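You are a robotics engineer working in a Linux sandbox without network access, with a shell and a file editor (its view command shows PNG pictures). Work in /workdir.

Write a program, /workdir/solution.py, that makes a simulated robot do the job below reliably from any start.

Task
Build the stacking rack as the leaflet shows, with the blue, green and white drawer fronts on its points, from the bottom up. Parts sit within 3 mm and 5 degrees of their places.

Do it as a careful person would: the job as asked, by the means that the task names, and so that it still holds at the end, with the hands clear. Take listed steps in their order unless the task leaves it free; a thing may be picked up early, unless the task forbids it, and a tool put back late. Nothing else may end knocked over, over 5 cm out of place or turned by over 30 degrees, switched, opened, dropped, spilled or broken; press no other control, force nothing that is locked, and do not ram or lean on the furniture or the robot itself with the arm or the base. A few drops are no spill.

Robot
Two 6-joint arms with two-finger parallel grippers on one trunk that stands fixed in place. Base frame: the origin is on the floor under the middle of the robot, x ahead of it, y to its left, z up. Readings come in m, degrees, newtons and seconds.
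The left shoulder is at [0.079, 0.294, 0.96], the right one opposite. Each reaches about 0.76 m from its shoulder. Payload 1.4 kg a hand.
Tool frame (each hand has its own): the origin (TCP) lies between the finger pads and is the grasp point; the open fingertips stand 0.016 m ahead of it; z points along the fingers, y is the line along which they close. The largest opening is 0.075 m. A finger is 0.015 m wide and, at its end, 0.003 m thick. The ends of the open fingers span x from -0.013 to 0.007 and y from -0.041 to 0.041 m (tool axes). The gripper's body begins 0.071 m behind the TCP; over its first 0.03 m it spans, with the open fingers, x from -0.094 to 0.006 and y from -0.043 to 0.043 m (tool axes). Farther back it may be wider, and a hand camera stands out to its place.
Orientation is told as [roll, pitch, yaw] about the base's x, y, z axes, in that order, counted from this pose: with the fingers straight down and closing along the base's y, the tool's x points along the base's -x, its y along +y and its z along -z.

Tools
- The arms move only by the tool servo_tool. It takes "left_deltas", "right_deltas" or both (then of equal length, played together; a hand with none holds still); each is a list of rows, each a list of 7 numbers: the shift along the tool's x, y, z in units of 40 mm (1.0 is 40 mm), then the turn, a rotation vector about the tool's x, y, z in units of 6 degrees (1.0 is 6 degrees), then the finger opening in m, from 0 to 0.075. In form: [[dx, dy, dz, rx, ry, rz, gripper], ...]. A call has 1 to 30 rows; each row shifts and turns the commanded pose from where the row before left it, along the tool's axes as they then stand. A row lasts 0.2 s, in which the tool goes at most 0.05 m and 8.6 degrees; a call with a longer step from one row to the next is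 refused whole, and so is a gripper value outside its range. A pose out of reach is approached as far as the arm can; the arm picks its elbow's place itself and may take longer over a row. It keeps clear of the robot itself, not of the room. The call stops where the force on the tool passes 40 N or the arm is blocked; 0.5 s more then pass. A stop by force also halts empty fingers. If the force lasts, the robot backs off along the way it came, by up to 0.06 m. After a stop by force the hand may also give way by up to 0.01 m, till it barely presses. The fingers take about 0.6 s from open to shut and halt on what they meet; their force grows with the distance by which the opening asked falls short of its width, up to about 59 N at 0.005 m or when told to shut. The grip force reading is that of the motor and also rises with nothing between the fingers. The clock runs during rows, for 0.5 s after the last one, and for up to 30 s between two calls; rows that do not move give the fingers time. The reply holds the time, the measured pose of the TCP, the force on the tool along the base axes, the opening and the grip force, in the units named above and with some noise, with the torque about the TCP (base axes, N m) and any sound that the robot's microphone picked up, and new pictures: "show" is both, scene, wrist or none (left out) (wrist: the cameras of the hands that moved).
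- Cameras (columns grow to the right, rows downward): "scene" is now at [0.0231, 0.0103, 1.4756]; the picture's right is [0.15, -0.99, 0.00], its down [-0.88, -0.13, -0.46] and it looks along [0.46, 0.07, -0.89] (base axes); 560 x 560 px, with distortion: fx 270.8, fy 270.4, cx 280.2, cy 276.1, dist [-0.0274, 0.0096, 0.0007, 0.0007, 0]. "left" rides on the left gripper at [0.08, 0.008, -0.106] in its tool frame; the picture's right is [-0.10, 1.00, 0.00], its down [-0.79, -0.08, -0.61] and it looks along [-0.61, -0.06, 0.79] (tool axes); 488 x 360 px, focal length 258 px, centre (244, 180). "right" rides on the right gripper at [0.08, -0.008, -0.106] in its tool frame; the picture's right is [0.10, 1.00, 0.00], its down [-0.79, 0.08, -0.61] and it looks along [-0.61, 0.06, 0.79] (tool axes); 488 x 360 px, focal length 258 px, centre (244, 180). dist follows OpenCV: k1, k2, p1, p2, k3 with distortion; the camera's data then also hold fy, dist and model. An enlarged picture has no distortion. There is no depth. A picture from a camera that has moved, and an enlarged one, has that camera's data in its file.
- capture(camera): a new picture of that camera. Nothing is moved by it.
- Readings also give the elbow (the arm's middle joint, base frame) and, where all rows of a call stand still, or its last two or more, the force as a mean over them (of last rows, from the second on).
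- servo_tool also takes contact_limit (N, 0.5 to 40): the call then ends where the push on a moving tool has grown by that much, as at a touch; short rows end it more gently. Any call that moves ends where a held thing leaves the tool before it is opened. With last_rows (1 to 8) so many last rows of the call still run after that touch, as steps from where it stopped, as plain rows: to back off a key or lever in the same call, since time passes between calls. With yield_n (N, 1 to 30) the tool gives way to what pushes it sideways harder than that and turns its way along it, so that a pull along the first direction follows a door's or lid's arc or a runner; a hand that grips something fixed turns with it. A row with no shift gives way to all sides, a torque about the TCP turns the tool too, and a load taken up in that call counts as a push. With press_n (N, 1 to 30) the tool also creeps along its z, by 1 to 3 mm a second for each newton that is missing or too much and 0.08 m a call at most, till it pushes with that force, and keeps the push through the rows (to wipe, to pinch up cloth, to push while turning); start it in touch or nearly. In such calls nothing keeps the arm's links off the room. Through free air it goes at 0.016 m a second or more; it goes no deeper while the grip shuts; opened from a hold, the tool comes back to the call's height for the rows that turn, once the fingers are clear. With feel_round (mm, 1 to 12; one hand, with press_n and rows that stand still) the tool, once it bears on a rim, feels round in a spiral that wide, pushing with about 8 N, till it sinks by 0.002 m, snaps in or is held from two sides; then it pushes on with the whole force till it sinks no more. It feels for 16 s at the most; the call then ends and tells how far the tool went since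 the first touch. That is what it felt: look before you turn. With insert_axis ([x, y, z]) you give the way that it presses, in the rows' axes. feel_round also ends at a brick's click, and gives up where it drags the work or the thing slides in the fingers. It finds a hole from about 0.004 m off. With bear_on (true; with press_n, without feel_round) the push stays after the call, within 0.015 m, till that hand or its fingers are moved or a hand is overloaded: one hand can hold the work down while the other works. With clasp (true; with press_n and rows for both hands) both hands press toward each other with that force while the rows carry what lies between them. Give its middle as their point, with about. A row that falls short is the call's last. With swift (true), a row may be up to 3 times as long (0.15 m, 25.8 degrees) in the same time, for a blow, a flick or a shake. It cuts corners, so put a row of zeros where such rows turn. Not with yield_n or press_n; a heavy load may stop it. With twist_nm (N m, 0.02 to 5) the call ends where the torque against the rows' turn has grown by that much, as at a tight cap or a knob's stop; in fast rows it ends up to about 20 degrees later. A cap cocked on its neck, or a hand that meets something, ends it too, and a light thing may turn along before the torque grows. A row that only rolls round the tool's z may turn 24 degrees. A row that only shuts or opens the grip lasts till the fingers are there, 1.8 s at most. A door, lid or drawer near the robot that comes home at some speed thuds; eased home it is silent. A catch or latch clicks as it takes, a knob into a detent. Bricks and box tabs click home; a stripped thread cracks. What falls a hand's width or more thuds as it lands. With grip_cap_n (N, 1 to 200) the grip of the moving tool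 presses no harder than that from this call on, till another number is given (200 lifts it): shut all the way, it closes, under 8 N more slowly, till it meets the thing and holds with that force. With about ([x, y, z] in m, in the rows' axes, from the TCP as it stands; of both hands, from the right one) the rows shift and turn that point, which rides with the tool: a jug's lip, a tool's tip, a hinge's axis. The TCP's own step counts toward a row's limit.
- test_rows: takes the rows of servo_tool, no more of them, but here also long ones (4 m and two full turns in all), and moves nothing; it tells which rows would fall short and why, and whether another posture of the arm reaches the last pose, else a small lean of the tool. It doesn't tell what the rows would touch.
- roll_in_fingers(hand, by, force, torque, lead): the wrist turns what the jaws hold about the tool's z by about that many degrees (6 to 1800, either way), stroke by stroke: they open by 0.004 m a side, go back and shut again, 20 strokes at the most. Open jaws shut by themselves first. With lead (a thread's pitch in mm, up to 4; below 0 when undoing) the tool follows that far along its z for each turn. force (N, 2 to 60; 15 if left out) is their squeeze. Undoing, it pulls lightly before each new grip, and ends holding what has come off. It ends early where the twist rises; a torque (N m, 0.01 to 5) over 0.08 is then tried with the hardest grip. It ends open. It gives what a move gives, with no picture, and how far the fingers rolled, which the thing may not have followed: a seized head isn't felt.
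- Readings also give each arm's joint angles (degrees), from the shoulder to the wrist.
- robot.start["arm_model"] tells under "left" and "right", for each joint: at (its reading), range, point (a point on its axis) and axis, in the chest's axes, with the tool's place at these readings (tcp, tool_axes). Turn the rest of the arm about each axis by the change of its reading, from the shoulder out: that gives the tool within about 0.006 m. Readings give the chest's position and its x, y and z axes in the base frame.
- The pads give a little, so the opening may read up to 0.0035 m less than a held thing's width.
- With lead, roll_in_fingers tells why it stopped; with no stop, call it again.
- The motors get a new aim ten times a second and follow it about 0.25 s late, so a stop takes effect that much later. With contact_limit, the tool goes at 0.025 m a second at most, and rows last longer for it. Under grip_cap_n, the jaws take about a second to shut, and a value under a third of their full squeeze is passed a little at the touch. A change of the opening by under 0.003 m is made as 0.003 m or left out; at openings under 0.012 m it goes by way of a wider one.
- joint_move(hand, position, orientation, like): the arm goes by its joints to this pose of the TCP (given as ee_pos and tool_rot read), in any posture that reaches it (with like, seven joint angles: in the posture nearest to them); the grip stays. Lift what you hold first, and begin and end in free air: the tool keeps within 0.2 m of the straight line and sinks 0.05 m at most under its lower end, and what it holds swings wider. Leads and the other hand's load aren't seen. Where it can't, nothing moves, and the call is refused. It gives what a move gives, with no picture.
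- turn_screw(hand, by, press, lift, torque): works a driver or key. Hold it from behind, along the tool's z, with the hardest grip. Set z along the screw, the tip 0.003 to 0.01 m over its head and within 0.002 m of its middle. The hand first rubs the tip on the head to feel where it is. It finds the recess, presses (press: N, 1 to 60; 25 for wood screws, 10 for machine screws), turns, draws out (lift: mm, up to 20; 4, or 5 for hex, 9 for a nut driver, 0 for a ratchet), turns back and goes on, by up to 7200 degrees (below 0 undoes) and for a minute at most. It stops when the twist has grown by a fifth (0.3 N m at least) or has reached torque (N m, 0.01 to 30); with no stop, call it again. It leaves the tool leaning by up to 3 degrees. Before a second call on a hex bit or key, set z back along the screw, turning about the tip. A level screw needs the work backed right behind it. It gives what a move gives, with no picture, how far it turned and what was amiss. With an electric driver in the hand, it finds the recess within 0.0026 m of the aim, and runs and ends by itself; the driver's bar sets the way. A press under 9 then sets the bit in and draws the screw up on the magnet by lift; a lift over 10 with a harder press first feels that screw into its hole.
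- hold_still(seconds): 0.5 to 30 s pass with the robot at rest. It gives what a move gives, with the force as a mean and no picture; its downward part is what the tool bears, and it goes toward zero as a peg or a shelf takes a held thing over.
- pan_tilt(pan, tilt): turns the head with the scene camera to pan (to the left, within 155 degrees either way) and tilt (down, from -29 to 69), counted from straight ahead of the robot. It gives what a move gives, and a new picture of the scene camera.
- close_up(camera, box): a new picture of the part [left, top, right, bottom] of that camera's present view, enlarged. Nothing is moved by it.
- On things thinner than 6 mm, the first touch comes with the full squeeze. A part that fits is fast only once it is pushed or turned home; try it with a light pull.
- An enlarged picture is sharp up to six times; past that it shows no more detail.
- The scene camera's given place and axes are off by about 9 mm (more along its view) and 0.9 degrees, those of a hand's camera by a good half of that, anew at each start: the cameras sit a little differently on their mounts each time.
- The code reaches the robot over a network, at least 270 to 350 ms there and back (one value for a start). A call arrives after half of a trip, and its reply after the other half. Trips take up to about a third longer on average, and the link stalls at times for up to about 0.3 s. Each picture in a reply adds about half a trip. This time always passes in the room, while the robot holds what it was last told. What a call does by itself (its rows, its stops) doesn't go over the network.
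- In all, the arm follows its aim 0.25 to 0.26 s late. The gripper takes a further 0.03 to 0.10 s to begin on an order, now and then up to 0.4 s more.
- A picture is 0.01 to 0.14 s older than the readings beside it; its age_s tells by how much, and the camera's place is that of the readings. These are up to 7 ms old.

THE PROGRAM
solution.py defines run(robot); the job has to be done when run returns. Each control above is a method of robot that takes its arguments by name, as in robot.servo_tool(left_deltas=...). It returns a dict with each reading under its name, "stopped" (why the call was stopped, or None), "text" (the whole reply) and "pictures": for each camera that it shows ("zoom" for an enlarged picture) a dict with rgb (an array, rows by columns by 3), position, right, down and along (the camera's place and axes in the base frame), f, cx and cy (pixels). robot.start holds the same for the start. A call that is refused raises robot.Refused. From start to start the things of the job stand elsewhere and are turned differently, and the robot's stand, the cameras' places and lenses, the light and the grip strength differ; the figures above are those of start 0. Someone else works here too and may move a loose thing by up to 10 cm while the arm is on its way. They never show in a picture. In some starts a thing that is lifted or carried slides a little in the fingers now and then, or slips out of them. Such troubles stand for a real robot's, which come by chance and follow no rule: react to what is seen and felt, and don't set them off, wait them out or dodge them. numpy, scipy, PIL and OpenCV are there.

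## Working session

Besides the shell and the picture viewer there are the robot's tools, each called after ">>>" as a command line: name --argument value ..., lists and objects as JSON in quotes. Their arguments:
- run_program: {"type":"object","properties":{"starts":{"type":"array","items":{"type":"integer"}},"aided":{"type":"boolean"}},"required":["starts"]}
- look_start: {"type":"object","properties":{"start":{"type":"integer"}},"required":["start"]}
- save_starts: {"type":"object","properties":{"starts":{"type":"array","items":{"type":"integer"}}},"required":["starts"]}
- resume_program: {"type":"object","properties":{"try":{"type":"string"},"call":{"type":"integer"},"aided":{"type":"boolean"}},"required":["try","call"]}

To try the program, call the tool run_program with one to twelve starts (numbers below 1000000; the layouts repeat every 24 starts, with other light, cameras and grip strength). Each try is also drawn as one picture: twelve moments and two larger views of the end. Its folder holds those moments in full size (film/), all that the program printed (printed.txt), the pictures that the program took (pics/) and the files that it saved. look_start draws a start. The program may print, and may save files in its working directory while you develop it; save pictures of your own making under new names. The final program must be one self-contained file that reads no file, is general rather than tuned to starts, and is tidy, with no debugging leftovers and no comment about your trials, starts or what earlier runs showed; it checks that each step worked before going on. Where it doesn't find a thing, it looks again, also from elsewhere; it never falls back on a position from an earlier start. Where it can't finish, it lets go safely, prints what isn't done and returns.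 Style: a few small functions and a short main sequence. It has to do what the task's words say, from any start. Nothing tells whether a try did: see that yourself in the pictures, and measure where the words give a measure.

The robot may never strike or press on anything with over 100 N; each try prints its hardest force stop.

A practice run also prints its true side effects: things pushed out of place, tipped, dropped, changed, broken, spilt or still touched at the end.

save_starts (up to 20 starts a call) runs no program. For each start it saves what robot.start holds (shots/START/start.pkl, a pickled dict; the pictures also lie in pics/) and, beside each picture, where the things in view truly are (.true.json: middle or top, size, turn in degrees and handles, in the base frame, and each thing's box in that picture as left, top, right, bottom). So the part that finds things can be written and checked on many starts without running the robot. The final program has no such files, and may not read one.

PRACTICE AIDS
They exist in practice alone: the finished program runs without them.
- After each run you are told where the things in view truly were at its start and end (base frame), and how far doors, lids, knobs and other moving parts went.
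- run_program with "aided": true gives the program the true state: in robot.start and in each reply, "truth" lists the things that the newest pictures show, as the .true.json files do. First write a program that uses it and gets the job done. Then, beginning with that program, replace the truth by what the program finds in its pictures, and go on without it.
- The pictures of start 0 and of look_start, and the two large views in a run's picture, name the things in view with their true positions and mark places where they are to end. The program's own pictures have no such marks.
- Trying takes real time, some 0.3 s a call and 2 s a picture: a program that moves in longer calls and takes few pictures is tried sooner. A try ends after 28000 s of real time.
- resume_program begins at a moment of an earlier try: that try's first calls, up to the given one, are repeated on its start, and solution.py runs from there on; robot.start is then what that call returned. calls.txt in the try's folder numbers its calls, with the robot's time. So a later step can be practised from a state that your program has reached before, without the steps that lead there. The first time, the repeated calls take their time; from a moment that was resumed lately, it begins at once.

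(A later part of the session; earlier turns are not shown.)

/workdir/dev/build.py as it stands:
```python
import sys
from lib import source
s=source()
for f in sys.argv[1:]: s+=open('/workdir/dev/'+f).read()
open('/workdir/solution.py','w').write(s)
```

View /workdir/v/a.png

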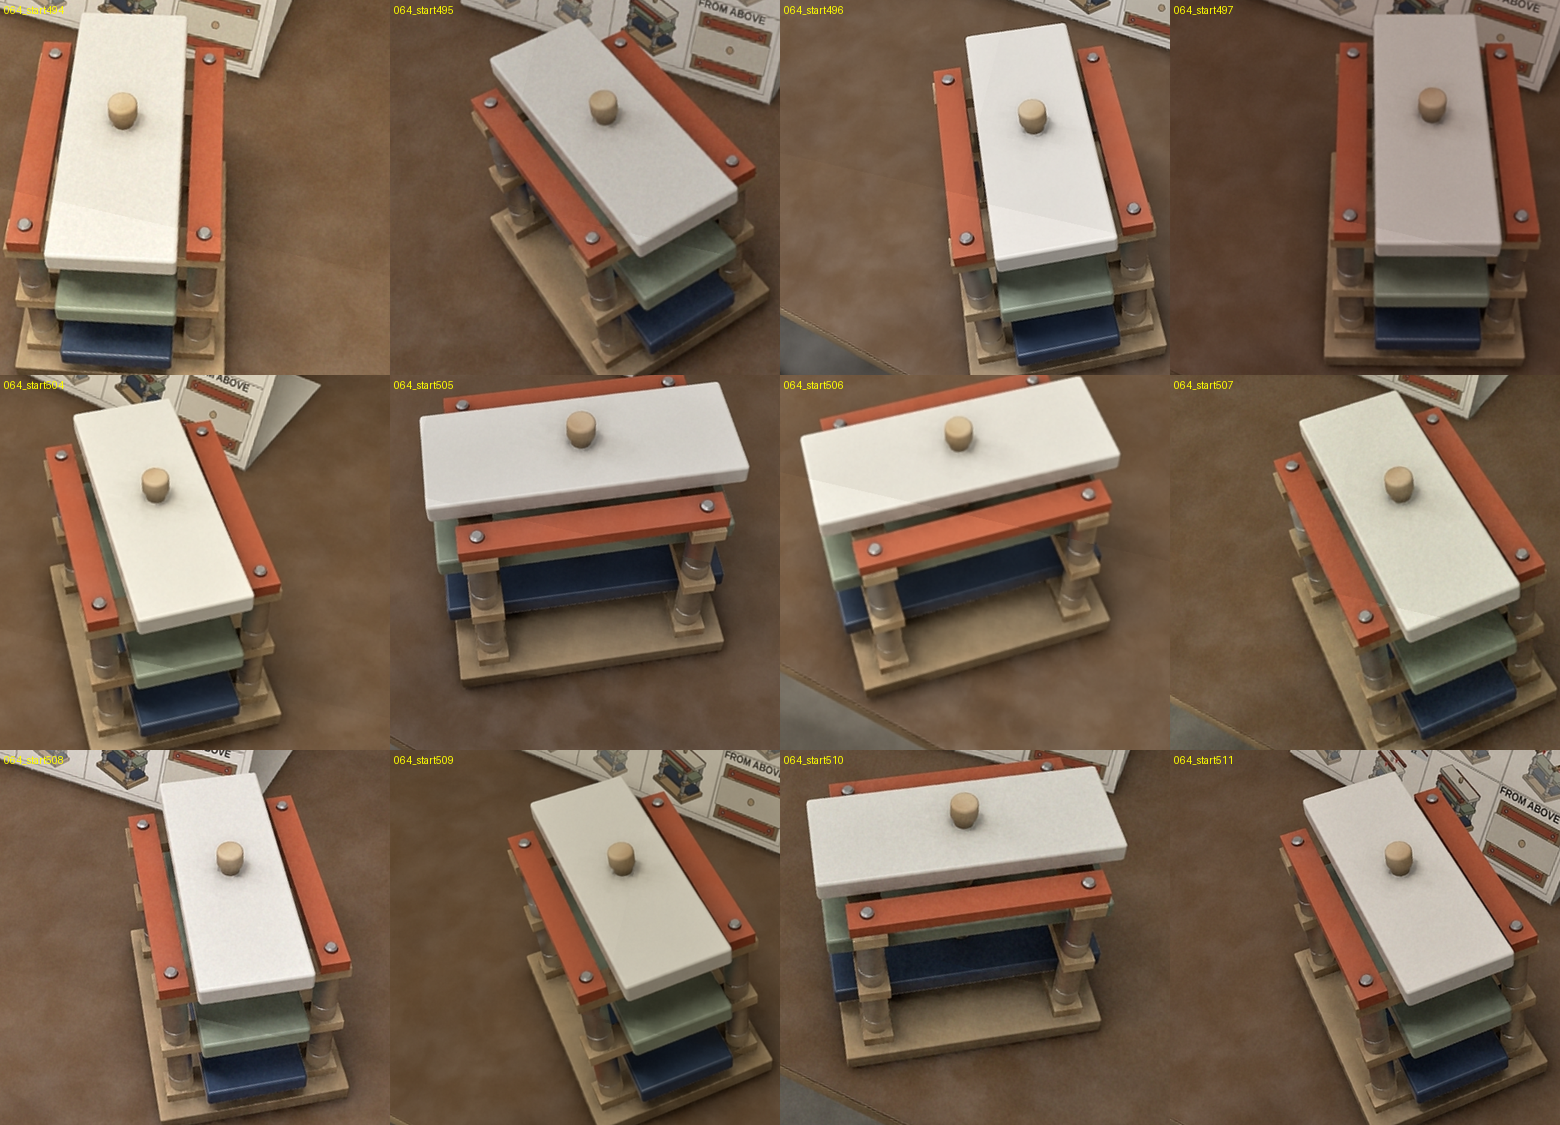

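```bash
cd /workdir/dev; python3 build.py; python3 lint.py; cd ..; wc solution.py; grep -n -i -E "truth|open\(|pickle|np\.load|imread|imwrite|\.save|debug|hook|trial|start [0-9]|import " solution.py; sed -n 1,400p solution.py
```

```text
lines 2339 over120 []
unused top ['run']
unused methods []
unused attrs []
  2338  15179 122251 solution.py
7:import collections
8:import contextlib
9:import functools
10:import itertools
12:import cv2
13:import numpy as np
14:from scipy.ndimage import gaussian_filter1d
15:from scipy.spatial.transform import Rotation
16:from scipy.stats import siegelslopes
1419:            'table': Descent(18, 4, 4, 8, 14, tries=2), 'hook': Descent(12, 2, 2.5, 4.5)}
1511:def hook_pose(rail, point, heading):
1531:HOOKING = 20 * MM   # how far under its place a hook is aimed, so that it stays on
1795:    """Hooks the held tie over one of the rail's points, bears down on it, and pulls the rail along the way."""
1796:    hook = put(arm, rail, invert(rail.pose()) @ hook_pose(rail.pose(), point, heading), DESCENTS['hook'])
1797:    tool, end = rail.pose() @ hook @ invert(arm.held.local), trail(rail.pose(), point, way, 0.16)[-1]
1798:    arm.drive(arm.joints(shift(z=-np.linspace(0.25, 1, 4) * HOOKING) @ tool))
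1800:    arm.drive(arm.joints(shift(*(along - HOOKING * Z).T) @ tool))
2023:                    ties = shift(*np.outer(way, np.linspace(0, 1, 5))) @ hook_pose(rail.pose(), point, heading)
2025:                    hooks = grip_costs(self.arms, RAKES, ties, rest)[:, :, :1].max(0)
2026:                    hooks[1 - self.arms.index(arm)] = np.inf
2027:                    hold = Hold(self.arms, RAKES, hooks + np.minimum(picks, relay) + cost + rest.ground_cost(held))
2029:                        use = None if (hooks + picks).min() <= hooks.min() + relay else (RAKES, hooks, [])
2117:        """Pulls a rail nearer with a tie for a hook, once the tie lies right and nothing is in the way."""
"""Builds the stacking rack: rails, drawer fronts, posts and ties, in the leaflet's order.

One Kalman filter holds the poses of the parts, the cameras' places and the arms' errors, and is
fed by matching the parts' edges in the pictures. A planner picks grips, resting places and paths
that are in reach and clear of everything, and each move is checked by sight.
"""
import collections
import contextlib
import functools
import itertools

import cv2
import numpy as np
from scipy.ndimage import gaussian_filter1d
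from scipy.spatial.transform import Rotation
from scipy.stats import siegelslopes

cv2.setNumThreads(1)
MM, DEG = 0.001, np.pi / 180
X, Y, Z = np.eye(3)


class Trouble(Exception):
    """A step did not work."""


# ---------------------------------------------------------------- poses

def shift(x=0.0, y=0.0, z=0.0):
    x, y, z = np.broadcast_arrays(x, y, z)
    pose = np.tile(np.eye(4), x.shape + (1, 1))
    pose[..., 0, 3], pose[..., 1, 3], pose[..., 2, 3] = x, y, z
    return pose


def turn(axis, angle):
    """Rotation about the x (0), y (1) or z (2) axis."""
    i, j = (axis + 1) % 3, (axis + 2) % 3
    pose = np.tile(np.eye(4), np.shape(angle) + (1, 1))
    pose[..., i, i] = pose[..., j, j] = np.cos(angle)
    pose[..., j, i] = np.sin(angle)
    pose[..., i, j] = -pose[..., j, i]
    return pose


def from_step(step):
    """The pose that a shift and a rotation vector stand for."""
    pose = shift(*step[:3])
    pose[:3, :3] = Rotation.from_rotvec(np.array(step[3:])).as_matrix()
    return pose


def to_step(pose):
    return np.r_[pose[:3, 3], Rotation.from_matrix(pose[:3, :3]).as_rotvec()]


def invert(pose):
    return np.linalg.inv(pose)


def apply(pose, points):
    return points @ np.swapaxes(pose[..., :3, :3], -1, -2) + pose[..., None, :3, 3]


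def upright(pose):
    return shift(*pose[:3, 3])


def bearing(vectors):
    return np.arctan2(vectors[..., 1], vectors[..., 0])


def adjoint(pose):
    """Carries a small motion from the pose's own axes to its parent's."""
    out = np.zeros((6, 6))
    out[:3, :3] = out[3:, 3:] = pose[:3, :3]
    out[:3, 3:] = np.cross(pose[:3, 3], pose[:3, :3].T).T
    return out


def norm(vectors):
    return np.sqrt(np.einsum('...i,...i', vectors, vectors))


def unit(vectors):
    return vectors / np.maximum(norm(vectors), 1e-12)[..., None]


def spread(x, y, z, rx, ry, rz):
    """Covariance of a pose, from deviations in mm and degrees."""
    return np.diag(np.r_[np.array([x, y, z]) * MM, np.array([rx, ry, rz]) * DEG] ** 2)


# ---------------------------------------------------------------- kinematics

class Linkage:
    """An arm's ideal geometry: base turn, three pitch joints, side tilt and roll."""

    def __init__(self, model, chest):
        hub, shoulder, _, elbow, wrist, side, _ = np.array(model['point']) + chest
        axes, at = np.array(model['axis']), np.array(model['at']) * DEG
        self.hub = np.r_[hub[:2], shoulder[2]]
        self.neck = norm(shoulder - self.hub)
        self.upper, self.fore = norm(elbow - shoulder), norm(wrist - elbow)
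        self.bend = at[3] - np.arccos(unit(elbow - shoulder) @ unit(wrist - elbow))
        centre = side - axes[5] * (axes[5] @ (side - wrist))
        self.drop = norm(centre - wrist)
        self.hand = np.array(model['tool_axes']) @ (np.array(model['tcp']) + chest - centre)
        ranges = np.array(model['range'])[[0, 1, 3, 4, 5, 6]] * DEG
        ranges[0], ranges[2, 0], ranges[4] = (-2.0, 2.0), self.bend, ranges[4] - np.pi / 2
        self.low, self.high = ranges.T

    def frames(self, q):
        """The six joints' frames and the tool's, for any array of joint angles."""
        q = np.moveaxis(q, -1, 0)
        return list(itertools.accumulate([
            shift(*self.hub) @ turn(2, q[0]), shift(self.neck) @ turn(1, q[1]),
            shift(z=self.upper) @ turn(1, q[2] - self.bend), shift(z=self.fore) @ turn(1, q[3] + self.bend),
            shift(z=self.drop) @ turn(0, q[4]), turn(2, q[5]), shift(*self.hand)], np.matmul))

    def forward(self, q):
        return self.frames(q)[-1]

    def screws(self, q):
        """The motion of the tool that each joint causes, one column a joint."""
        return np.array([adjoint(f)[:, 3 + a] for f, a in zip(self.frames(q), (2, 1, 1, 1, 0, 2))]).T

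    def inverse(self, pose):
        """Joint angles with the elbow up; a pose too far away gives an elbow beyond straight."""
        rot = pose[..., :3, :3]
        x, y, z = np.moveaxis(pose[..., :3, 3] - rot @ self.hand - self.hub, -1, 0)
        heading = np.arctan2(y, x)
        c, s = np.cos(heading), np.sin(heading)
        across = c[..., None] * rot[..., 1, :] - s[..., None] * rot[..., 0, :]
        pitch = np.arctan2(c * rot[..., 0, 2] + s * rot[..., 1, 2], rot[..., 2, 2]) % (2 * np.pi)
        out, up = np.hypot(x, y) - self.neck - self.drop * np.sin(pitch), z - self.drop * np.cos(pitch)
        stretch = (out ** 2 + up ** 2 - self.upper ** 2 - self.fore ** 2) / (2 * self.upper * self.fore)
        elbow = np.arccos(np.clip(stretch, -1, 1)) - np.arccosh(np.clip(stretch, 1, 3))
        lean = np.arctan2(out, up) - np.arctan2(self.fore * np.sin(elbow), self.upper + self.fore * np.cos(elbow))
        return np.stack([heading, lean, elbow + self.bend, pitch - lean - elbow - self.bend,
                         np.arcsin(np.clip(-across[..., 2], -1, 1)), np.arctan2(across[..., 0], across[..., 1])], -1)


# ---------------------------------------------------------------- the parts' shapes (mm)
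# An edge is sampled in rows of: point, tangent, the normals of its two faces, and a radius that
# is not zero only where it is the outline of a round surface, whose place depends on the view.
# A solid is a row of: centre, half sizes, and the radius that rounds it as seen from above.

def edge_line(a, b, normal_a=0 * Z, normal_b=0 * Z):
    count = max(2, int(norm(np.subtract(b, a)) / 4))
    points = np.linspace(a, b, count + 2)[1:-1]
    return np.c_[points * MM, np.tile(np.r_[unit(np.subtract(b, a)), normal_a, normal_b, 0], (count, 1))]


def rounded(edges, radius):
    """The outlines of the surfaces that lie at the radius around the edges."""
    return [edge + side * radius * MM * np.eye(13)[12] for edge in edges for side in (-1, 1)]


def frustum_edges(foot, top):
    """The edges between two four-cornered outlines that run anticlockwise."""
    foot, top = np.array(foot, float), np.array(top, float)
    sides = unit(np.cross(np.roll(foot, -1, 0) - foot, top - foot))
    return [edge for i in range(4) for edge in (edge_line(foot[i - 1], foot[i], -Z, sides[i - 1]),
                                                edge_line(top[i - 1], top[i], Z, sides[i - 1]),
                                                edge_line(foot[i], top[i], sides[i - 1], sides[i]))]


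def slab_edges(length, width, height, inset=0.0):
    corners = np.array([[1, 1, 0], [-1, 1, 0], [-1, -1, 0], [1, -1, 0]]) * [length / 2 - inset, width / 2 - inset, 0]
    return frustum_edges(corners + inset * Z, corners + (height - inset) * Z)


def ring_edge(x, y, z, radius, slope_a, slope_b):
    """A circle between two faces; a slope is the angle of a face's normal above the horizon."""
    angles = np.linspace(0, 2 * np.pi, int(8 + 1.6 * radius), endpoint=False)
    out = np.c_[np.cos(angles), np.sin(angles), 0 * angles]
    normals = [out * np.cos(slope * DEG) + Z * np.sin(slope * DEG) for slope in (slope_a, slope_b)]
    return np.c_[(out * radius + [x, y, z]) * MM, np.cross(Z, out), normals[0], normals[1], 0 * angles]


def barrel_edges(x, y, low, high, radius):
    return rounded([edge_line((x, y, low), (x, y, high))], radius)


def pin_edges(x, y, low, high):
    return [*barrel_edges(x, y, low, high - 2, 5), ring_edge(x, y, high - 1.7, 5, 0, 45),
            ring_edge(x, y, high, 3.3, 90, 90)]


def point_edges(x):
    corners = np.array([X, Y, -X, -Y])
    return frustum_edges(8.1 * corners + [x, 0, 12], 1.7 * corners + [x, 0, 22])


def hole_edges(x):
    return [ring_edge(x, 0, 12, 5.4, 90, 90), ring_edge(x, 0, 0, 5.4, -90, -90)]


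def slab(length, width, height):
    return [0, 0, height / 2, length / 2, width / 2, height / 2, 0]


def rod(x, y, low, high, radius):
    return [x, y, (low + high) / 2, 0, 0, (high - low) / 2, radius]


class Shape:
    """The solids and edges of a kind of part, and balls that cover its body."""

    def __init__(self, solids, edges):
        self.solids, self.edges = np.array(solids) * MM, np.concatenate(edges)
        half = self.solids[0, 3:5] + self.solids[0, 6]
        counts = np.ceil(half / (15 * MM)).astype(int)
        x, y = (np.linspace(-1, 1, 2 * n + 1)[1::2] * size for n, size in zip(counts, half))
        z = np.arange(6 * MM, 2 * self.solids[0, 5], 26 * MM)
        self.ground = np.array([[*centre, (half / counts).max()] for centre in itertools.product(x, y, z)])


def tipped(axis, angle, middle, height):
    """The pose of a part that has tipped over about the axis, with its middle at that height."""
    return shift(z=height * MM) @ turn(axis, angle * DEG) @ shift(z=-middle * MM)


PINS = [(x, y) for x in (-85, 85) for y in (-64, 64)]
POINTS = (-28.5, 28.5)
SHAPES = {
    'base': Shape([slab(230, 176, 20), *(rod(x, y, 20, 48, 5) for x, y in PINS)],
                  [*rounded(slab_edges(230, 176, 20, 2), 2),
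                   *(edge for x, y in PINS for edge in pin_edges(x, y, 20, 48))]),
    'rail': Shape([slab(158, 26, 12), *(rod(x, 0, 12, 22, 5) for x in POINTS)],
                  [*slab_edges(158, 26, 12), *hole_edges(-64), *hole_edges(64),
                   *(edge for x in POINTS for edge in point_edges(x))]),
    'tie': Shape([slab(200, 25, 12)], [*slab_edges(200, 25, 12), *hole_edges(-85), *hole_edges(85)]),
    'post': Shape([rod(0, 0, 0, 62, 11), rod(0, 0, 62, 90, 5)],
                  [*barrel_edges(0, 0, 0, 62, 11), ring_edge(0, 0, 0, 11, -90, 0), ring_edge(0, 0, 19, 11, 0, 0),
                   ring_edge(0, 0, 62, 11, 0, 90), *pin_edges(0, 0, 62, 90)]),
    'front': Shape([slab(240, 90, 18), rod(0, 0, 18, 42, 11)],
                   [*rounded(slab_edges(240, 90, 18, 2), 2), *rounded([ring_edge(0, 0, 38.2, 7.9, 0, 90)], 3),
                    *barrel_edges(0, 0, 29, 39, 10.9), ring_edge(0, 0, 18, 8, 0, 0)]),
}
TIPPED = {'rail': [tipped(0, angle, 6, height)
                   for angle, height in ((90, 13), (-90, 13), (138.5, 13), (-138.5, 13), (180, 16))],
          'tie': [tipped(0, 90, 6, 12.5)], 'post': [tipped(1, angle, 31, 11) for angle in (90, -90)]}


# ---------------------------------------------------------------- what is known, and how well

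class Belief:
    """The shared covariance of all unknowns; each unknown owns six numbers of it."""

    def __init__(self):
        self.cov = np.zeros((0, 0))
        self.unknowns = []

    def add(self, unknown, cov):
        unknown.belief, unknown.slot = self, slice(len(self.cov), len(self.cov) + 6)
        self.unknowns.append(unknown)
        self.cov = np.pad(self.cov, (0, 6))
        self.loosen(unknown, cov)

    def loosen(self, unknown, cov, keep=1.0):
        """Keeps a share of what was known of the unknown, and adds doubt."""
        self.cov[unknown.slot] *= keep
        self.cov[:, unknown.slot] *= keep
        self.cov[unknown.slot, unknown.slot] += cov

    def fuse(self, jacobian, information, pull):
        cross = self.cov @ jacobian.T
        gain = cross @ np.linalg.inv(np.eye(6) + information @ jacobian @ cross)
        self.cov -= gain @ information @ cross.T
        self.cov = (self.cov + self.cov.T) / 2
        for unknown in self.unknowns:
            unknown.correct(gain[unknown.slot] @ pull)


class Angles:
    """Six unknown joint errors."""

    def __init__(self, belief, cov):
        self.value = np.zeros(6)
        belief.add(self, cov)

    def correct(self, step):
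        self.value = self.value + step


class Frame:
    """An unknown pose, given in its parent's axes."""

    def __init__(self, belief, parent, local, cov):
        self.parent, self.local = parent, local
        belief.add(self, cov)

    def correct(self, step):
        if step.any():
            self.local = self.local @ from_step(step)

    def pose(self):
        return self.parent.pose() @ self.local if self.parent else self.local

    def jacobian(self):
        """How the unknowns move this frame."""
        out = self.parent.jacobian() if self.parent else np.zeros((6, len(self.belief.cov)))
        out[:, self.slot] += adjoint(self.pose())
        return out

    def carry(self, cov, axes):
        """A covariance that is given at another pose, in this frame's own terms."""
        move = adjoint(invert(self.pose()) @ axes)
        return move @ cov @ move.T

    def attach(self, parent, pose, cov, axes):
        self.parent, self.local = parent, invert(parent.pose()) @ pose
        self.belief.loosen(self, self.carry(cov, axes), keep=0.0)


class Part(Frame):
    """A part of the rack. It is loose, held by an arm, or fitted on the base for a step.

    The parent of a loose part is the table only if it lies flat on that; else it is the base.
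    """

    def __init__(self, table, name):
        super().__init__(table.belief, table, np.eye(4), np.zeros((6, 6)))
        self.name, self.kind = name, name.split()[-1]
        self.shape = SHAPES[self.kind]
        self.found, self.step, self.misses, self.laid, self.stuck = False, None, 0, 0, 0

    def placed(self):
        return self.shape, self.pose()

    def planned(self):
        """The same, but a fitted part counts as right in its seat; the fingers can nudge it that far."""
        return self.shape, self.parent.pose() @ self.step.seat if self.step else self.pose()

    def ends(self, pose):
        return apply(pose, np.outer([-0.8, 0.8], X) * self.shape.solids[0, 3])

    def tipped(self):
        return bool(self.pose()[2, 2] < 0.5)

    def lost(self):
        return not self.step and (self.misses > 1 or not self.found)

    def slides(self):
        """Whether it lies on something with no pin or finger to hold it."""
        return type(self.parent) in (Frame, Part) and (self.kind == 'front' or not self.step)

    def doubt(self, cov):
        """A covariance that is given in upright axes, in the part's own terms."""
        return self.carry(cov, upright(self.pose()))


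class Solids:
    """The solids of some shapes, at their poses."""

    def __init__(self, placed):
        rows = [(pose, row) for shape, pose in placed for row in shape.solids]
        self.poses = np.array([pose @ shift(*row[:3]) for pose, row in rows]).reshape(-1, 4, 4)
        self.sizes = np.array([row[3:] for _, row in rows]).reshape(-1, 4)

    def distance(self, points, limit):
        """Signed distance from each point to the nearest solid, up to the limit."""
        flat = points.reshape(-1, 3)
        best = np.full(len(flat), limit)
        for pose, size in zip(self.poses, self.sizes):
            reach = np.abs(pose[:3, :3]) @ (size[:3] + size[3] * (X + Y)) + limit
            near = np.flatnonzero(np.abs(flat[:, 2] - pose[2, 3]) < reach[2])
            near = near[(np.abs(flat[near, :2] - pose[:2, 3]) < reach[:2]).all(1)]
            if len(near):
                x, y, z = (np.abs((flat[near] - pose[:3, 3]) @ pose[:3, :3]) - size[:3]).T
                best[near] = np.minimum(best[near], corner_distance(corner_distance(x, y) - size[3], z))
        return best.reshape(points.shape[:-1])

    def hide(self, eye, points):
        """Which points lie behind a solid, as seen from the eye."""
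        hidden = np.zeros(len(points), bool)
        for pose, size in zip(self.poses, self.sizes):
            start, rays = (eye - pose[:3, 3]) @ pose[:3, :3], (points - eye) @ pose[:3, :3] + 1e-12
            half = size[:3] + size[3] * (X + Y) - 0.8 * MM
            a, b = (-half - start) / rays, (half - start) / rays
            enter, leave = np.minimum(a, b).max(1).clip(0), np.maximum(a, b).min(1).clip(None, 1)
            hit = enter < leave
            if size[3] and hit.any():
                nearest = np.clip(-(rays[:, :2] @ start[:2]) / norm(rays[:, :2]) ** 2, enter, leave)
                hit &= norm(start[:2] + nearest[:, None] * rays[:, :2]) < half[0]
            hidden |= hit
        return hidden


def corner_distance(a, b):
    return np.hypot(np.maximum(a, 0), np.maximum(b, 0)) + np.minimum(np.maximum(a, b), 0)


# ---------------------------------------------------------------- matching edges

class View:
    """A pinhole picture and the frame of the camera that took it."""
```

```bash
cd /workdir; sed -n 400,880p solution.py
```

```text
    def __init__(self, picture, camera):
        self.rgb, self.camera, self.f = np.ascontiguousarray(picture['rgb']), camera, picture['f']
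        self.centre = np.array([picture['cx'], picture['cy']]) - 0.5
        self.size = np.array(self.rgb.shape[1::-1])
        sample = self.rgb[::4, ::4]
        mix = np.array([[1, 1, 1], [3, 0, -3], [-2, 4, -2]]) / (3 * np.median(sample[sample > 0]))
        self.colour = cv2.transform(self.rgb.astype(np.float32), mix.astype(np.float32))
        self.faint, self.gaps = self.find_edges()

    def find_edges(self):
        """The contrast that counts as an edge, and for eight directions the way to the nearest one."""
        smooth = cv2.GaussianBlur(self.colour, (0, 0), 0.8)
        dx, dy = (cv2.Sobel(smooth, -1, *order, scale=1 / 8) for order in ((1, 0), (0, 1)))
        xx, yy, xy = (np.einsum('ijk,ijk->ij', a, b) for a, b in ((dx, dx), (dy, dy), (dx, dy)))
        strength, angle = np.sqrt(xx + yy), np.arctan2(2 * xy, xx - yy) / 2
        faint = max(0.012, 2.2 * float(np.percentile(strength[::3, ::3][strength[::3, ::3] > 0], 35)))
        gradient = [(np.minimum(strength / faint, 200) * 100 * f(angle)).astype(np.int16) for f in (np.cos, np.sin)]
        ridge = cv2.Canny(*gradient, 100, 160, L2gradient=True) > 0
        gaps = []
        for direction in np.arange(8) * np.pi / 8:
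            along = ridge.copy()
            along[ridge] = np.abs(np.cos(angle[ridge] - direction)) > 0.92
            gap = cv2.distanceTransform((~along).astype(np.uint8), cv2.DIST_L2, 3)
            gaps.append(np.minimum(4 * gap, 255).astype(np.uint8))
        return faint, np.array(gaps)

    def project(self, local):
        """Pixels of points that are given in the camera's axes."""
        return local[..., :2] / np.maximum(local[..., 2:], 1e-3) * self.f + self.centre

    def shows(self, pixels, border=4):
        return ((pixels > border) & (pixels < self.size - 1 - border)).all(-1)

    def warmth(self, points):
        """How much more red than blue there is in the picture, at some points in the room."""
        u, v = np.clip(self.project(apply(invert(self.camera.pose()), points)) + 0.5, 0, self.size - 1).astype(int).T
        return np.log(self.rgb[v, u] + 1.0) @ [1, 0, -1]

    def outline(self, shape, pose, solids, balls):
        """Points and tangents, in the shape's axes, of its edges that this view should show."""
        eye = self.camera.pose()
        points, tangents, normal_a, normal_b, radius = np.split(shape.edges, [3, 6, 9, 12], 1)
        sight = (invert(pose) @ eye)[:3, 3] - points
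        offsets = radius * unit(np.cross(tangents, sight))
        points, normals = points + offsets, np.array([normal_a, normal_b])
        widths = (normals * sight).sum(-1) * self.f * 10 * MM / norm(sight) ** 2
        keep = np.where(radius[:, 0], ((normals * offsets).sum(-1) >= 0).all(0), widths.max(0) > 2)
        keep &= ~((widths > 0.4) & (widths < 2)).any(0)
        keep &= norm(np.cross(tangents, unit(sight))) > 0.3
        world = apply(pose, points)
        keep &= self.shows(self.project(apply(invert(eye), world)))
        keep[keep] = ~solids.hide(eye[:3, 3], world[keep])
        if keep.any() and len(balls):
            rays, offsets = world[keep] - eye[:3, 3], balls[:, :3] - eye[:3, 3]
            nearest = np.clip(rays @ offsets.T / norm(rays)[:, None] ** 2, 0, 1)
            keep[keep] = (norm(nearest[..., None] * rays[:, None] - offsets) > balls[:, 3] + 2 * MM).all(1)
        return points[keep], tangents[keep]

    def linearise(self, pose, points, tangents):
        """Pixels, edge normals, and how a small motion of the pose moves the pixels."""
        relative = invert(self.camera.pose()) @ pose
        local = apply(relative, points)
        lens = np.zeros((len(points), 2, 3))
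        lens[:, 0, 0] = lens[:, 1, 1] = 1
        lens[:, :, 2] = -local[:, :2] / local[:, 2:]
        lens = lens * (self.f / local[:, 2, None, None]) @ relative[:3, :3]
        normals = unit(np.einsum('ijk,ik->ij', lens, tangents))[:, ::-1] * [1, -1]
        return self.project(local), normals, np.concatenate([lens, np.cross(points[:, None], lens)], 2)

    def search(self, pose, points, tangents, cov):
        """The motion of the pose, within the covariance, that best lays the points on edges."""
        every = 1 + len(points) // 120
        pixels, normals, slopes = self.linearise(pose, points[::every], tangents[::every])
        root = np.linalg.cholesky(cov + 1e-14 * np.eye(6))
        slopes = slopes @ root
        gram = np.einsum('ijk,ijl->kl', slopes, slopes) / len(slopes)
        reach = np.sqrt(np.trace(gram))
        if reach < 1.0:
            return np.zeros(6)
        directions = np.round(np.arctan2(normals[:, 1], normals[:, 0]) / np.pi * 8).astype(int) % 8
        random = np.random.default_rng(0)
        tries = random.standard_normal((int(np.clip(200 * reach, 300, 3000)), 6)) * 1.2
        tries[0] = 0
        for blur in np.geomspace(max(reach / 3, 1.2), 1.0, 2 + int(1.5 * np.log2(reach))):
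            moved = (pixels + 0.5).astype(np.float32) + (tries @ slopes.reshape(-1, 6).T).reshape(len(tries), -1, 2)
            u, v = (np.clip(moved[..., i], 0, self.size[i] - 1).astype(np.int32) for i in (0, 1))
            closeness = np.exp(-0.5 * (np.arange(256) / 4 / blur) ** 2)
            scores = closeness[self.gaps[directions, v, u]].mean(1) - 0.004 * norm(tries) ** 2
            best = tries[np.argsort(-scores)[:20]]
            scatter = np.linalg.cholesky(np.linalg.inv(4 * np.eye(6) + 4 * gram / blur ** 2))
            tries = np.r_[best, np.repeat(best, 20, 0) + random.standard_normal((400, 6)) @ scatter.T]
        return root @ best[0]

    def nearest_edges(self, pixels, normals, reach):
        """For each pixel, the way along its normal to the best edge; NaN where there is none."""
        steps = np.arange(-reach - 2.5, reach + 2.6, 0.5)
        spots = (pixels[:, None, None] + steps[:, None, None] * normals[:, None, None]
                 + np.array([-1.2, 0, 1.2])[:, None] * (normals[:, ::-1] * [1, -1])[:, None, None])
        spots = spots.reshape(len(pixels), -1, 2).astype(np.float32)
        profile = cv2.remap(self.colour, spots, None, cv2.INTER_LINEAR, borderMode=cv2.BORDER_REPLICATE)
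        profile = profile.reshape(len(pixels), len(steps), 3, 3).mean(2)
        slope = 2 * norm(gaussian_filter1d(profile, 1.4, axis=1, order=1))
        before, here, after = slope[:, :-2], slope[:, 1:-1], slope[:, 2:]
        peaks = (here > before) & (here >= after) & (here > self.faint) & (np.abs(steps[1:-1]) <= reach)
        ways = steps[1:-1] + 0.25 * (before - after) / np.minimum(before - 2 * here + after, -1e-9)
        best = (peaks * here * np.exp(-(steps[1:-1] / reach) ** 2)).argmax(1)
        return np.where(peaks.any(1), ways[np.arange(len(pixels)), best], np.nan)

    def fit(self, pose, points, tangents, cov, search_cov):
        """Fits the pose to the picture: the share of points on edges, the motion, and its evidence."""
        step = self.search(pose, points, tangents, search_cov)
        for reach, tolerance in ((3, 1.0), (2, 0.6), (2, 0.5)):
            pixels, normals, slopes = self.linearise(pose @ from_step(step), points, tangents)
            misses = self.nearest_edges(pixels, normals, reach)
            matched = np.isfinite(misses)
            slopes = np.einsum('ij,ijk->ik', normals, slopes)[matched]
            wanted = misses[matched] + slopes @ step
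            noise = (0.25 ** 2 + (norm(slopes[:, :3]) * 0.15 * MM) ** 2) * max(3, matched.sum() / 12)
            for _ in range(3):
                weights = 1 / noise / (1 + ((wanted - slopes @ step) / tolerance) ** 2)
                information, pull = (slopes.T * weights) @ slopes, (slopes.T * weights) @ wanted
                step = cov @ np.linalg.solve(np.eye(6) + information @ cov, pull)
        share = np.exp(-0.5 * (wanted - slopes @ step) ** 2).sum() / len(points)
        return share, step, information, pull


# ---------------------------------------------------------------- the table and what is on it

FRONTS = ['blue front', 'green front', 'white front']
STOCK = ['base', *FRONTS, *['tie'] * 2, *['rail'] * 6, *['post'] * 8]
NO_BALLS = np.zeros((0, 4))
BRUSHED = spread(1.8, 1.8, 0, 0, 0, 0.8)
DRIFT = np.diag((np.array([0.15, 0.15, 0.2, 0.25, 0.25, 0.25]) * DEG) ** 2)     # of the joints' errors with posture
SHOULDERS = np.array([[0.06, -0.3, 0.96], [0.06, 0.3, 0.96]])
CELL = 3 * MM
GRID = np.stack(np.meshgrid(np.arange(0.12, 0.98, CELL), np.arange(-0.75, 1.1, CELL), indexing='ij'), -1)


def cells(points):
    """Index of the grid cells under the points."""
    index = np.round((points[..., :2] - GRID[0, 0]) / CELL).astype(int)
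    return tuple(np.moveaxis(np.clip(index, 0, np.array(GRID.shape[:2]) - 1), -1, 0))


class World:
    """The parts, and the work of keeping their poses in step with the pictures."""

    def __init__(self):
        self.belief = Belief()
        self.table = Frame(self.belief, None, shift(z=0.74), spread(0, 0, 10, 0, 0, 0))
        self.parts = [Part(self.table, name) for name in STOCK]
        self.base = self.parts[0]
        self.inland = self.leeway = np.ones(GRID.shape[:2], np.float32)
        self.vacant, self.shunned = [], NO_BALLS

    def known(self, *but):
        return [part for part in self.parts if part.found and part not in but]

    def missing(self):
        return [part for part in self.parts if not part.found]

    def loose(self, *but):
        return [part for part in self.known(self.base, *but) if not part.step]

    def plate(self):
        """The rack's topmost plate: the base, or a front on it."""
        fronts = [part for part in self.known() if part.kind == 'front' and part.parent is self.base]
        return max((part for part in fronts if norm(part.local[:2, 3]) < 0.02),
                   key=lambda part: part.local[2, 3], default=self.base)

    def covered(self, part):
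        """Whether it is a front on the rack with a rail above it, so that it can be lifted only a little."""
        x, y, z = (invert(self.base.pose()) @ part.pose())[:3, 3]
        rails = [other.step.seat[2, 3] for other in self.known() if other.kind == 'rail' and other.step]
        return part.kind == 'front' and np.hypot(x, y) < 0.06 and z + 0.03 < max(rails, default=0)

    def levels(self):
        """Heights at which a fallen part may lie: the table's, the base's, and the rack's three topmost."""
        tops = {round(part.step.seat[2, 3] + 2 * part.shape.solids[0, 5], 3) for part in self.known() if part.step}
        return [0.0, 20 * MM, *sorted(tops)[-3:]]

    def levelled(self, pose):
        """The pose, laid flat on the table."""
        return self.table.pose() @ shift(*pose[:2, 3]) @ turn(2, bearing(pose[:, 0]))

    def mirage(self, pose):
        """Whether a part has been looked for there in vain, again and again."""
        return sum(norm((pose - place)[:2, 3]) < 0.015 for place in self.vacant) > 2

    def solids(self, *but):
        return Solids(part.placed() for part in self.known(*but))

    def clearance(self, balls, solids):
        """The gap around each ball: to the table, the solids, tall strange things and the robot's own body."""
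        centres, radii = balls[..., :3], balls[..., 3]
        height = centres[..., 2] - self.table.pose()[2, 3]
        strange = np.hypot(self.leeway[cells(centres)] - 8 * MM, np.maximum(height - 0.35, 0))
        body = norm(centres - np.clip(centres, *SHOULDERS)) - 0.105
        return np.min([height, strange, body, solids.distance(centres, 0.07)], 0) - radii

    def brush(self, balls):
        """Allows for a small shift of each part that the balls may have touched."""
        for part in filter(Part.slides, self.known(self.base)):
            if (Solids([part.placed()]).distance(balls[:, :3], 0.07) - balls[:, 3]).min() < 1.5 * MM:
                self.belief.loosen(part, part.doubt(BRUSHED))

    def relation(self, view, part):
        """Jacobian and covariance of the part's pose as the camera sees it."""
        jacobian = adjoint(invert(part.pose())) @ (part.jacobian() - view.camera.jacobian())
        return jacobian, jacobian @ self.belief.cov @ jacobian.T

    def register(self, view, outlines, unknown, doubt):
        """Aligns the given parts roughly, as one body. If that goes badly, the unknown may be off by the doubt."""
        if sum(len(points) for points, _ in outlines.values()) < 40:
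            return
        middle = shift(*np.mean([part.pose()[:3, 3] for part in outlines], 0))
        drawn, gram, jacobian = [], 0, 0
        for part, (points, tangents) in outlines.items():
            move = invert(middle) @ part.pose()
            drawn.append(np.c_[apply(move, points), tangents @ move[:3, :3].T])
            slopes = view.linearise(middle, *np.hsplit(drawn[-1], 2))[2].reshape(-1, 6)
            gram = gram + slopes.T @ slopes
            jacobian = jacobian + slopes.T @ slopes @ adjoint(move) @ self.relation(view, part)[0]
        drawn, jacobian = np.concatenate(drawn), np.linalg.lstsq(gram, jacobian, rcond=1e-8)[0]
        outline, cov = (middle, *np.hsplit(drawn[::1 + len(drawn) // 400], 2)), jacobian @ self.belief.cov @ jacobian.T
        share, step = view.fit(*outline, cov, cov)[:2]
        if share < 0.8 and doubt.any():
            cov = cov + jacobian[:, unknown.slot] @ doubt @ jacobian[:, unknown.slot].T
            wide = view.fit(*outline, cov, cov)
            if wide[0] > max(share + 0.05, 0.55):
                self.belief.loosen(unknown, doubt)
                share, step = wide[:2]
        if share > 0.45:
            self.belief.fuse(jacobian, gram / len(drawn), gram / len(drawn) @ step)

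    def align(self, view, part, outline, doubt=None):
        """Fits one part; if that goes badly, it is sought as far off as the doubt. Gives the share that matched."""
        jacobian, cov = self.relation(view, part)
        share, _, information, pull = view.fit(part.pose(), *outline, cov, cov)
        if doubt is None and part.slides() and part is not self.base and len(outline[0]) >= 40:
            doubt = part.doubt(3 * BRUSHED)
        if doubt is not None and share < 0.88:
            wide = view.fit(part.pose(), *outline, cov + doubt, cov + doubt)
            if wide[0] > max(share + 0.08, 0.55):
                self.belief.loosen(part, doubt)
                share, _, information, pull = wide
        if share > 0.4:
            self.belief.fuse(jacobian, information, pull)
        return share

    def observe(self, view, balls=NO_BALLS, doubts=(), limit=0.5):
        """Updates everything from one picture. Gives the matched share of each part in sight."""
        def outlines(parts):
            solids = self.solids()
            drawn = {part: view.outline(*part.placed(), solids, balls) for part in parts}
            return {part: outline for part, outline in drawn.items() if len(outline[0]) >= 14}

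        near = [part for part in self.known() if norm((part.pose() - view.camera.pose())[:3, 3]) < limit]
        resting = outlines(part for part in near if part.parent in (self.table, self.base))
        rack = {part: outline for part, outline in resting.items() if part is self.base or not part.slides()}
        arm = view.camera.parent
        self.register(view, resting, *(arm.drift, 8 * DRIFT) if arm else (view.camera, 0 * DRIFT))
        self.register(view, rack, self.base, 3 * BRUSHED)
        seen = outlines(near)
        order = sorted(seen, key=lambda part: (part in doubts, -len(seen[part][0])))
        shares = {part: self.align(view, part, seen[part], dict(doubts).get(part)) for part in order}
        for part, share in shares.items():
            part.misses = 0 if share > 0.45 else part.misses + (share < 0.3 and len(seen[part][0]) >= 40)
        return shares


# ---------------------------------------------------------------- finding things from above

WOOD, STEEL, YELLOW = (0.55, -0.07, 0.05), (0.55, -0.47, -0.01), (0.25, 0.6, 0.4)
GRAZING = 2.0       # how far off a camera finds things, for its height over the table
UNPLACED = spread(20, 20, 0.1, 0.05, 0.05, 5)
FLAT, LEANING = spread(4, 4, 0.1, 0.05, 0.05, 3), spread(6, 6, 6, 14, 8, 5)
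# Tint against the table (light, red over blue, green); length, width and height of that face, or of a pair of
# spots if it has no width; poses.
LOOKS = {
    'blue front': [((-0.05, -0.89, -0.03), (240, 90, 18), [np.eye(4)])],
    'green front': [((0.52, -0.38, 0.10), (240, 90, 18), [np.eye(4)])],
    'white front': [((0.90, -0.42, 0.01), (240, 90, 18), [np.eye(4)])],
    'base': [(WOOD, (230, 176, 14), [np.eye(4)])],
    'tie': [((0.28, 0.40, -0.16), (200, 25, 12), [np.eye(4), *TIPPED['tie']])],
    'rail': [(WOOD, (158, 26, 12), [np.eye(4), *TIPPED['rail']]),
             (YELLOW, (57, 0, 17), [np.eye(4), *TIPPED['rail'][:2]])],
    'post': [(STEEL, (20, 20, 62), [np.eye(4)]), (STEEL, (62, 18, 14), TIPPED['post'])],
}


def top_view(view, height):
    """The picture laid on a level plane, as tints against the table; NaN outside the picture."""
    local = apply(invert(view.camera.pose()), np.dstack([GRID, np.full(GRID.shape[:2], height)]).reshape(-1, 3))
    pixels = view.project(local).reshape(GRID.shape).astype(np.float32)
    light = np.log(cv2.remap(cv2.GaussianBlur(view.rgb, (0, 0), 0.8), pixels, None, cv2.INTER_LINEAR) + np.float32(1))
    tints = light @ np.array([[1 / 3, 1, -0.5], [1 / 3, 0, 1], [1 / 3, -1, -0.5]], np.float32)
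    tints[~view.shows(pixels)] = np.nan
    middle = tints[view.shows(pixels) & (np.abs(GRID - [0.55, 0.15]) < [0.25, 0.55]).all(-1)]
    return tints - (np.median(middle[middle[:, 1] >= np.percentile(middle[:, 1], 25)], 0) if len(middle) else np.nan)


def likeness(tints, tint):
    """How near the tints are to a part's; steel varies much in brightness."""
    tolerance = np.float32([0.36 if tint is STEEL else 0.22, 0.16, 0.06])
    return np.nan_to_num(np.exp(-norm((tints - np.float32(tint)) / tolerance) ** 4 / 4))


def patches(likely, length, width):
    """Places and headings at which a patch of that size stands out, the clearest first."""
    half = np.array([length, width]) * MM / 2 / CELL
    steps = np.arange(-int(norm(half + 3)), int(norm(half + 3)) + 1)
    offsets = np.stack(np.meshgrid(steps, steps, indexing='ij'), -1)
    best, headings = np.zeros_like(likely), np.zeros_like(likely)
    for heading in np.arange(0, 180, 4 if length > width else 180) * DEG:
        beyond = np.abs(offsets @ turn(2, heading)[:2, :2]) - half
        beyond = beyond.max(-1) if length > width else norm(offsets) - half[0]
        inside, rim = beyond < 0, (beyond > 0.8) & (beyond < 2.2 + width / 25)
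        score = cv2.filter2D(likely, -1, (inside / inside.sum() - rim / rim.sum()).astype(np.float32))
        headings[score > best] = heading
        best = np.maximum(best, score)
    while best.max() > 0.3:
        cell = np.unravel_index(best.argmax(), best.shape)
        place = shift(*GRID[cell]) @ turn(2, headings[cell])
        yield place
        best[(np.abs((GRID - GRID[cell]) @ place[:2, :2]) < np.maximum(half * CELL * 0.8, 0.012)).all(-1)] = 0


def spot_pairs(mask, length):
    """Places and headings of two spots that lie so far apart. A rail's points show even when it lies on wood."""
    spots = GRID[0, 0] + cv2.connectedComponentsWithStats(mask.astype(np.uint8))[3][1:, ::-1] * CELL
    for a, b in itertools.combinations(spots, 2):
        if abs(norm(a - b) - length * MM) < 6 * MM:
            yield shift(*(a + b) / 2) @ turn(2, bearing(a - b))


class Sighting:
    """A shape's pose in a picture, the share of its edges that match, and the weight of that evidence.

    Its rank among rival sightings goes more by the share, and less by the number of edge points.
    """

    def __init__(self, pose, share=0.0, count=1, evidence=None, on_table=False):
        self.pose, self.share, self.evidence, self.on_table = pose, share, evidence, on_table
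        self.weight, self.rank = (share - 0.65 + 0.08 * on_table) * np.array([count, count + 250])


class Search:
    """Looks in one picture for parts of one name whose places are not known."""

    def __init__(self, world, view, name, balls=NO_BALLS):
        self.world, self.view, self.name, self.balls = world, view, name, balls
        self.shape, self.eye = SHAPES[name.split()[-1]], view.camera.pose()[:3, 3]
        self.ground = (world.inland > 0) & ((world.leeway > 0.03) | (name in ('base', *FRONTS)))
        self.ground &= norm(GRID - self.eye[:2]) < GRAZING * (self.eye[2] - world.table.pose()[2, 3])

    def outline(self, pose):
        solids = Solids([(self.shape, pose), *map(Part.placed, self.world.known())])
        return self.view.outline(self.shape, pose, solids, self.balls)

    def claimed(self):
        """Which pixels lie on the edges of the rack."""
        mask, solids = np.zeros(self.view.size[::-1], np.uint8), self.world.solids()
        for part in self.world.known(*self.world.loose()):
            points, tangents = self.view.outline(*part.placed(), solids, self.balls)
            ends = points[:, None] + tangents[:, None] * [[-2.5 * MM], [2.5 * MM]]
            pixels = self.view.project(apply(invert(self.view.camera.pose()) @ part.pose(), ends))
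            cv2.polylines(mask, list(np.round(pixels).astype(np.int32)), False, 1, 3)
        return mask > 0

    def rested(self, pose, reach):
        """The pose, slid along the line of sight till it bears on both sides of its middle; None if it can't."""
        slides = sorted(np.arange(-reach, reach + MM, 3 * MM), key=abs)
        poses = shift(*np.outer(unit(pose[:3, 3] - self.eye), slides)) @ pose
        points, solid = self.shape.edges[:, :3], self.shape.solids[0]
        world = apply(poses, points)
        gaps = np.minimum(world[..., 2] - self.world.table.pose()[2, 3], self.world.solids().distance(world, 0.03))
        gaps -= np.abs(self.shape.edges[:, 12]) * (pose[2, 2] < 0.9)
        half = (points - solid[:3])[:, solid[3:6].argmax() * (pose[2, 2] < 0.9)] > 0
        bears = np.maximum(gaps[:, half].min(1), gaps[:, ~half].min(1)) < 12 * MM
        return next(iter(poses[bears & (gaps.min(1) > -2.5 * MM)]), None)

    def flat(self, place, rest):
        """Fits the shape as lying level at about that place."""
        pose, outline = place @ rest, self.outline(place @ rest)
        if len(outline[0]) < 30:
            return Sighting(pose)
        from_place, from_table = (adjoint(invert(pose) @ axes) for axes in (place, self.world.table.pose()))
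        cov = from_place @ FLAT @ from_place.T
        camera = from_table @ self.world.relation(self.view, self.world.table)[1] @ from_table.T
        sight = np.r_[unit(self.eye - pose[:3, 3]) @ pose[:3, :3], 0, 0, 0]
        depth = np.outer(sight, sight) * (sight @ camera @ sight)
        share, step, information, pull = self.view.fit(pose, *outline, cov + camera, cov + depth)
        step = cov @ np.linalg.solve(cov + camera, step)
        return Sighting(pose @ from_step(step), share, len(outline[0]), (information, pull - information @ step),
                        place[2, 3] < self.world.table.pose()[2, 3] + MM)

    def leaning(self, place, rest):
        """Fits the shape as resting anyhow on other things; if none are near, it lies level after all.

        The rack's own edges are no evidence for it.
        """
        pose = place @ rest
        for cov in (LEANING, LEANING / 4):
            points, tangents = self.outline(pose)
            u, v = np.round(self.view.project(apply(invert(self.view.camera.pose()) @ pose, points))).astype(int).T
            own = ~self.claimed[v, u]
            if own.sum() < 30:
                return Sighting(pose)
            from_place = adjoint(invert(pose) @ place)
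            share, step = self.view.fit(pose, points[own], tangents[own], *[from_place @ cov @ from_place.T] * 2)[:2]
            pose = pose @ from_step(step)
        rested = self.rested(pose, 24 * MM) if share > 0.65 else None
        if rested is None:
            return Sighting(pose)
        gap = self.world.solids().distance(apply(rested, self.shape.edges[:, :3]), 0.02).min()
        if rest[2, 2] < -0.9 or gap < 14 * MM:
            return Sighting(rested, share, own.sum())
        seen = self.flat(self.world.levelled(rested @ invert(rest)), rest)
        return Sighting(seen.pose, (seen.share + share) / 2, own.sum(), seen.evidence, True)

    def belied(self, pose):
        """Whether it is taken for a rail that lies bottom up, although yellow points show on it."""
        *points, wood = self.view.warmth(apply(pose, np.outer([*POINTS, 0], X) * MM - 2 * MM * Z))
        return self.name == 'rail' and pose[2, 2] < -0.5 and max(points) > wood + 0.35

    def anyhow(self, place, rests):
        """The likeliest of all the ways in which a fallen part may lie at the place."""
        level = [self.flat(place, rest) for rest in rests if rest[2, 2] > -0.9]
        level = [seen for seen in level if seen.on_table or seen.share > 0.65 and self.rested(seen.pose, 0) is not None]
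        return max([*level, *(self.leaning(place, rest) for rest in rests)],
                   key=lambda seen: (not self.belied(seen.pose), seen.rank))

    def unexplained(self, middle, alike):
        """Whether a part may be there: in nothing, behind nothing, and not just one of those alike, farther off."""
        solids, alike = self.world.solids(), Solids(part.placed() for part in self.world.known() if part.name in alike)
        ray = middle + np.outer(np.arange(0, 0.3, 3 * MM), unit(middle - self.eye))
        first = (solids.distance(ray, 0.01) < 0).argmax()
        return (solids.distance(middle, 0.01) > 0 and alike.distance(ray[first], 0.01) > 0
                and self.ground[cells(middle)] and not solids.hide(self.eye, middle + 6 * MM * Z))

    def sightings(self, level=0.0, fallen=None):
        """The parts at that level, found by colour and confirmed by their edges.

        They stand upright, unless the pose is given from which one may have fallen.
        """
        world, region = self.world, self.ground
        if level and fallen is not None:
            region = (np.abs((GRID - world.base.pose()[:2, 3]) @ world.base.pose()[:2, :2]) < [0.22, 0.19]).all(-1)
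        for tint, (length, width, height), rests in LOOKS[self.name][:1 if fallen is None else None]:
            tints = top_view(self.view, world.table.pose()[2, 3] + level + height * MM)
            places = (patches(likeness(tints, tint) * region, length, width) if width else
                      spot_pairs((tints / tint > 0.55)[..., 1:].all(-1) & region, length))
            places = (world.table.pose() @ shift(z=level) @ place for place in itertools.islice(places, 24))
            places = (place for place in places if self.unexplained(apply(place, np.outer(0.7 * height * MM, Z)),
                                                                    ['rail', 'base'] if tint is WOOD else [self.name]))
            for place in places if fallen is None else [*places, shift(z=level) @ world.levelled(fallen)]:
                seen = self.flat(place, rests[0]) if fallen is None else self.anyhow(place, rests)
                if (seen.share > 0.65 and not world.mirage(seen.pose)
                        and self.unexplained(apply(seen.pose, self.shape.solids[:1, :3]), [self.name])):
                    yield seen

    def adopt(self, part, seen):
        """Takes the part to be lying where it was sighted."""
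        world = self.world
        doubt = UNPLACED if seen.evidence else LEANING
        part.attach(world.table if seen.on_table else world.base, seen.pose, doubt, upright(seen.pose))
        part.found, part.step, part.misses, part.laid = True, None, 0, 0
        if seen.evidence:
            world.belief.fuse(world.relation(self.view, part)[0], *seen.evidence)


def take_stock(world, view, names):
    """Seeks the missing parts of those names as they were laid out: upright on the table."""
    for search in (Search(world, view, name) for name in names):
        for part, seen in zip([part for part in world.missing() if part.name == search.name], search.sightings()):
            search.adopt(part, seen)
```

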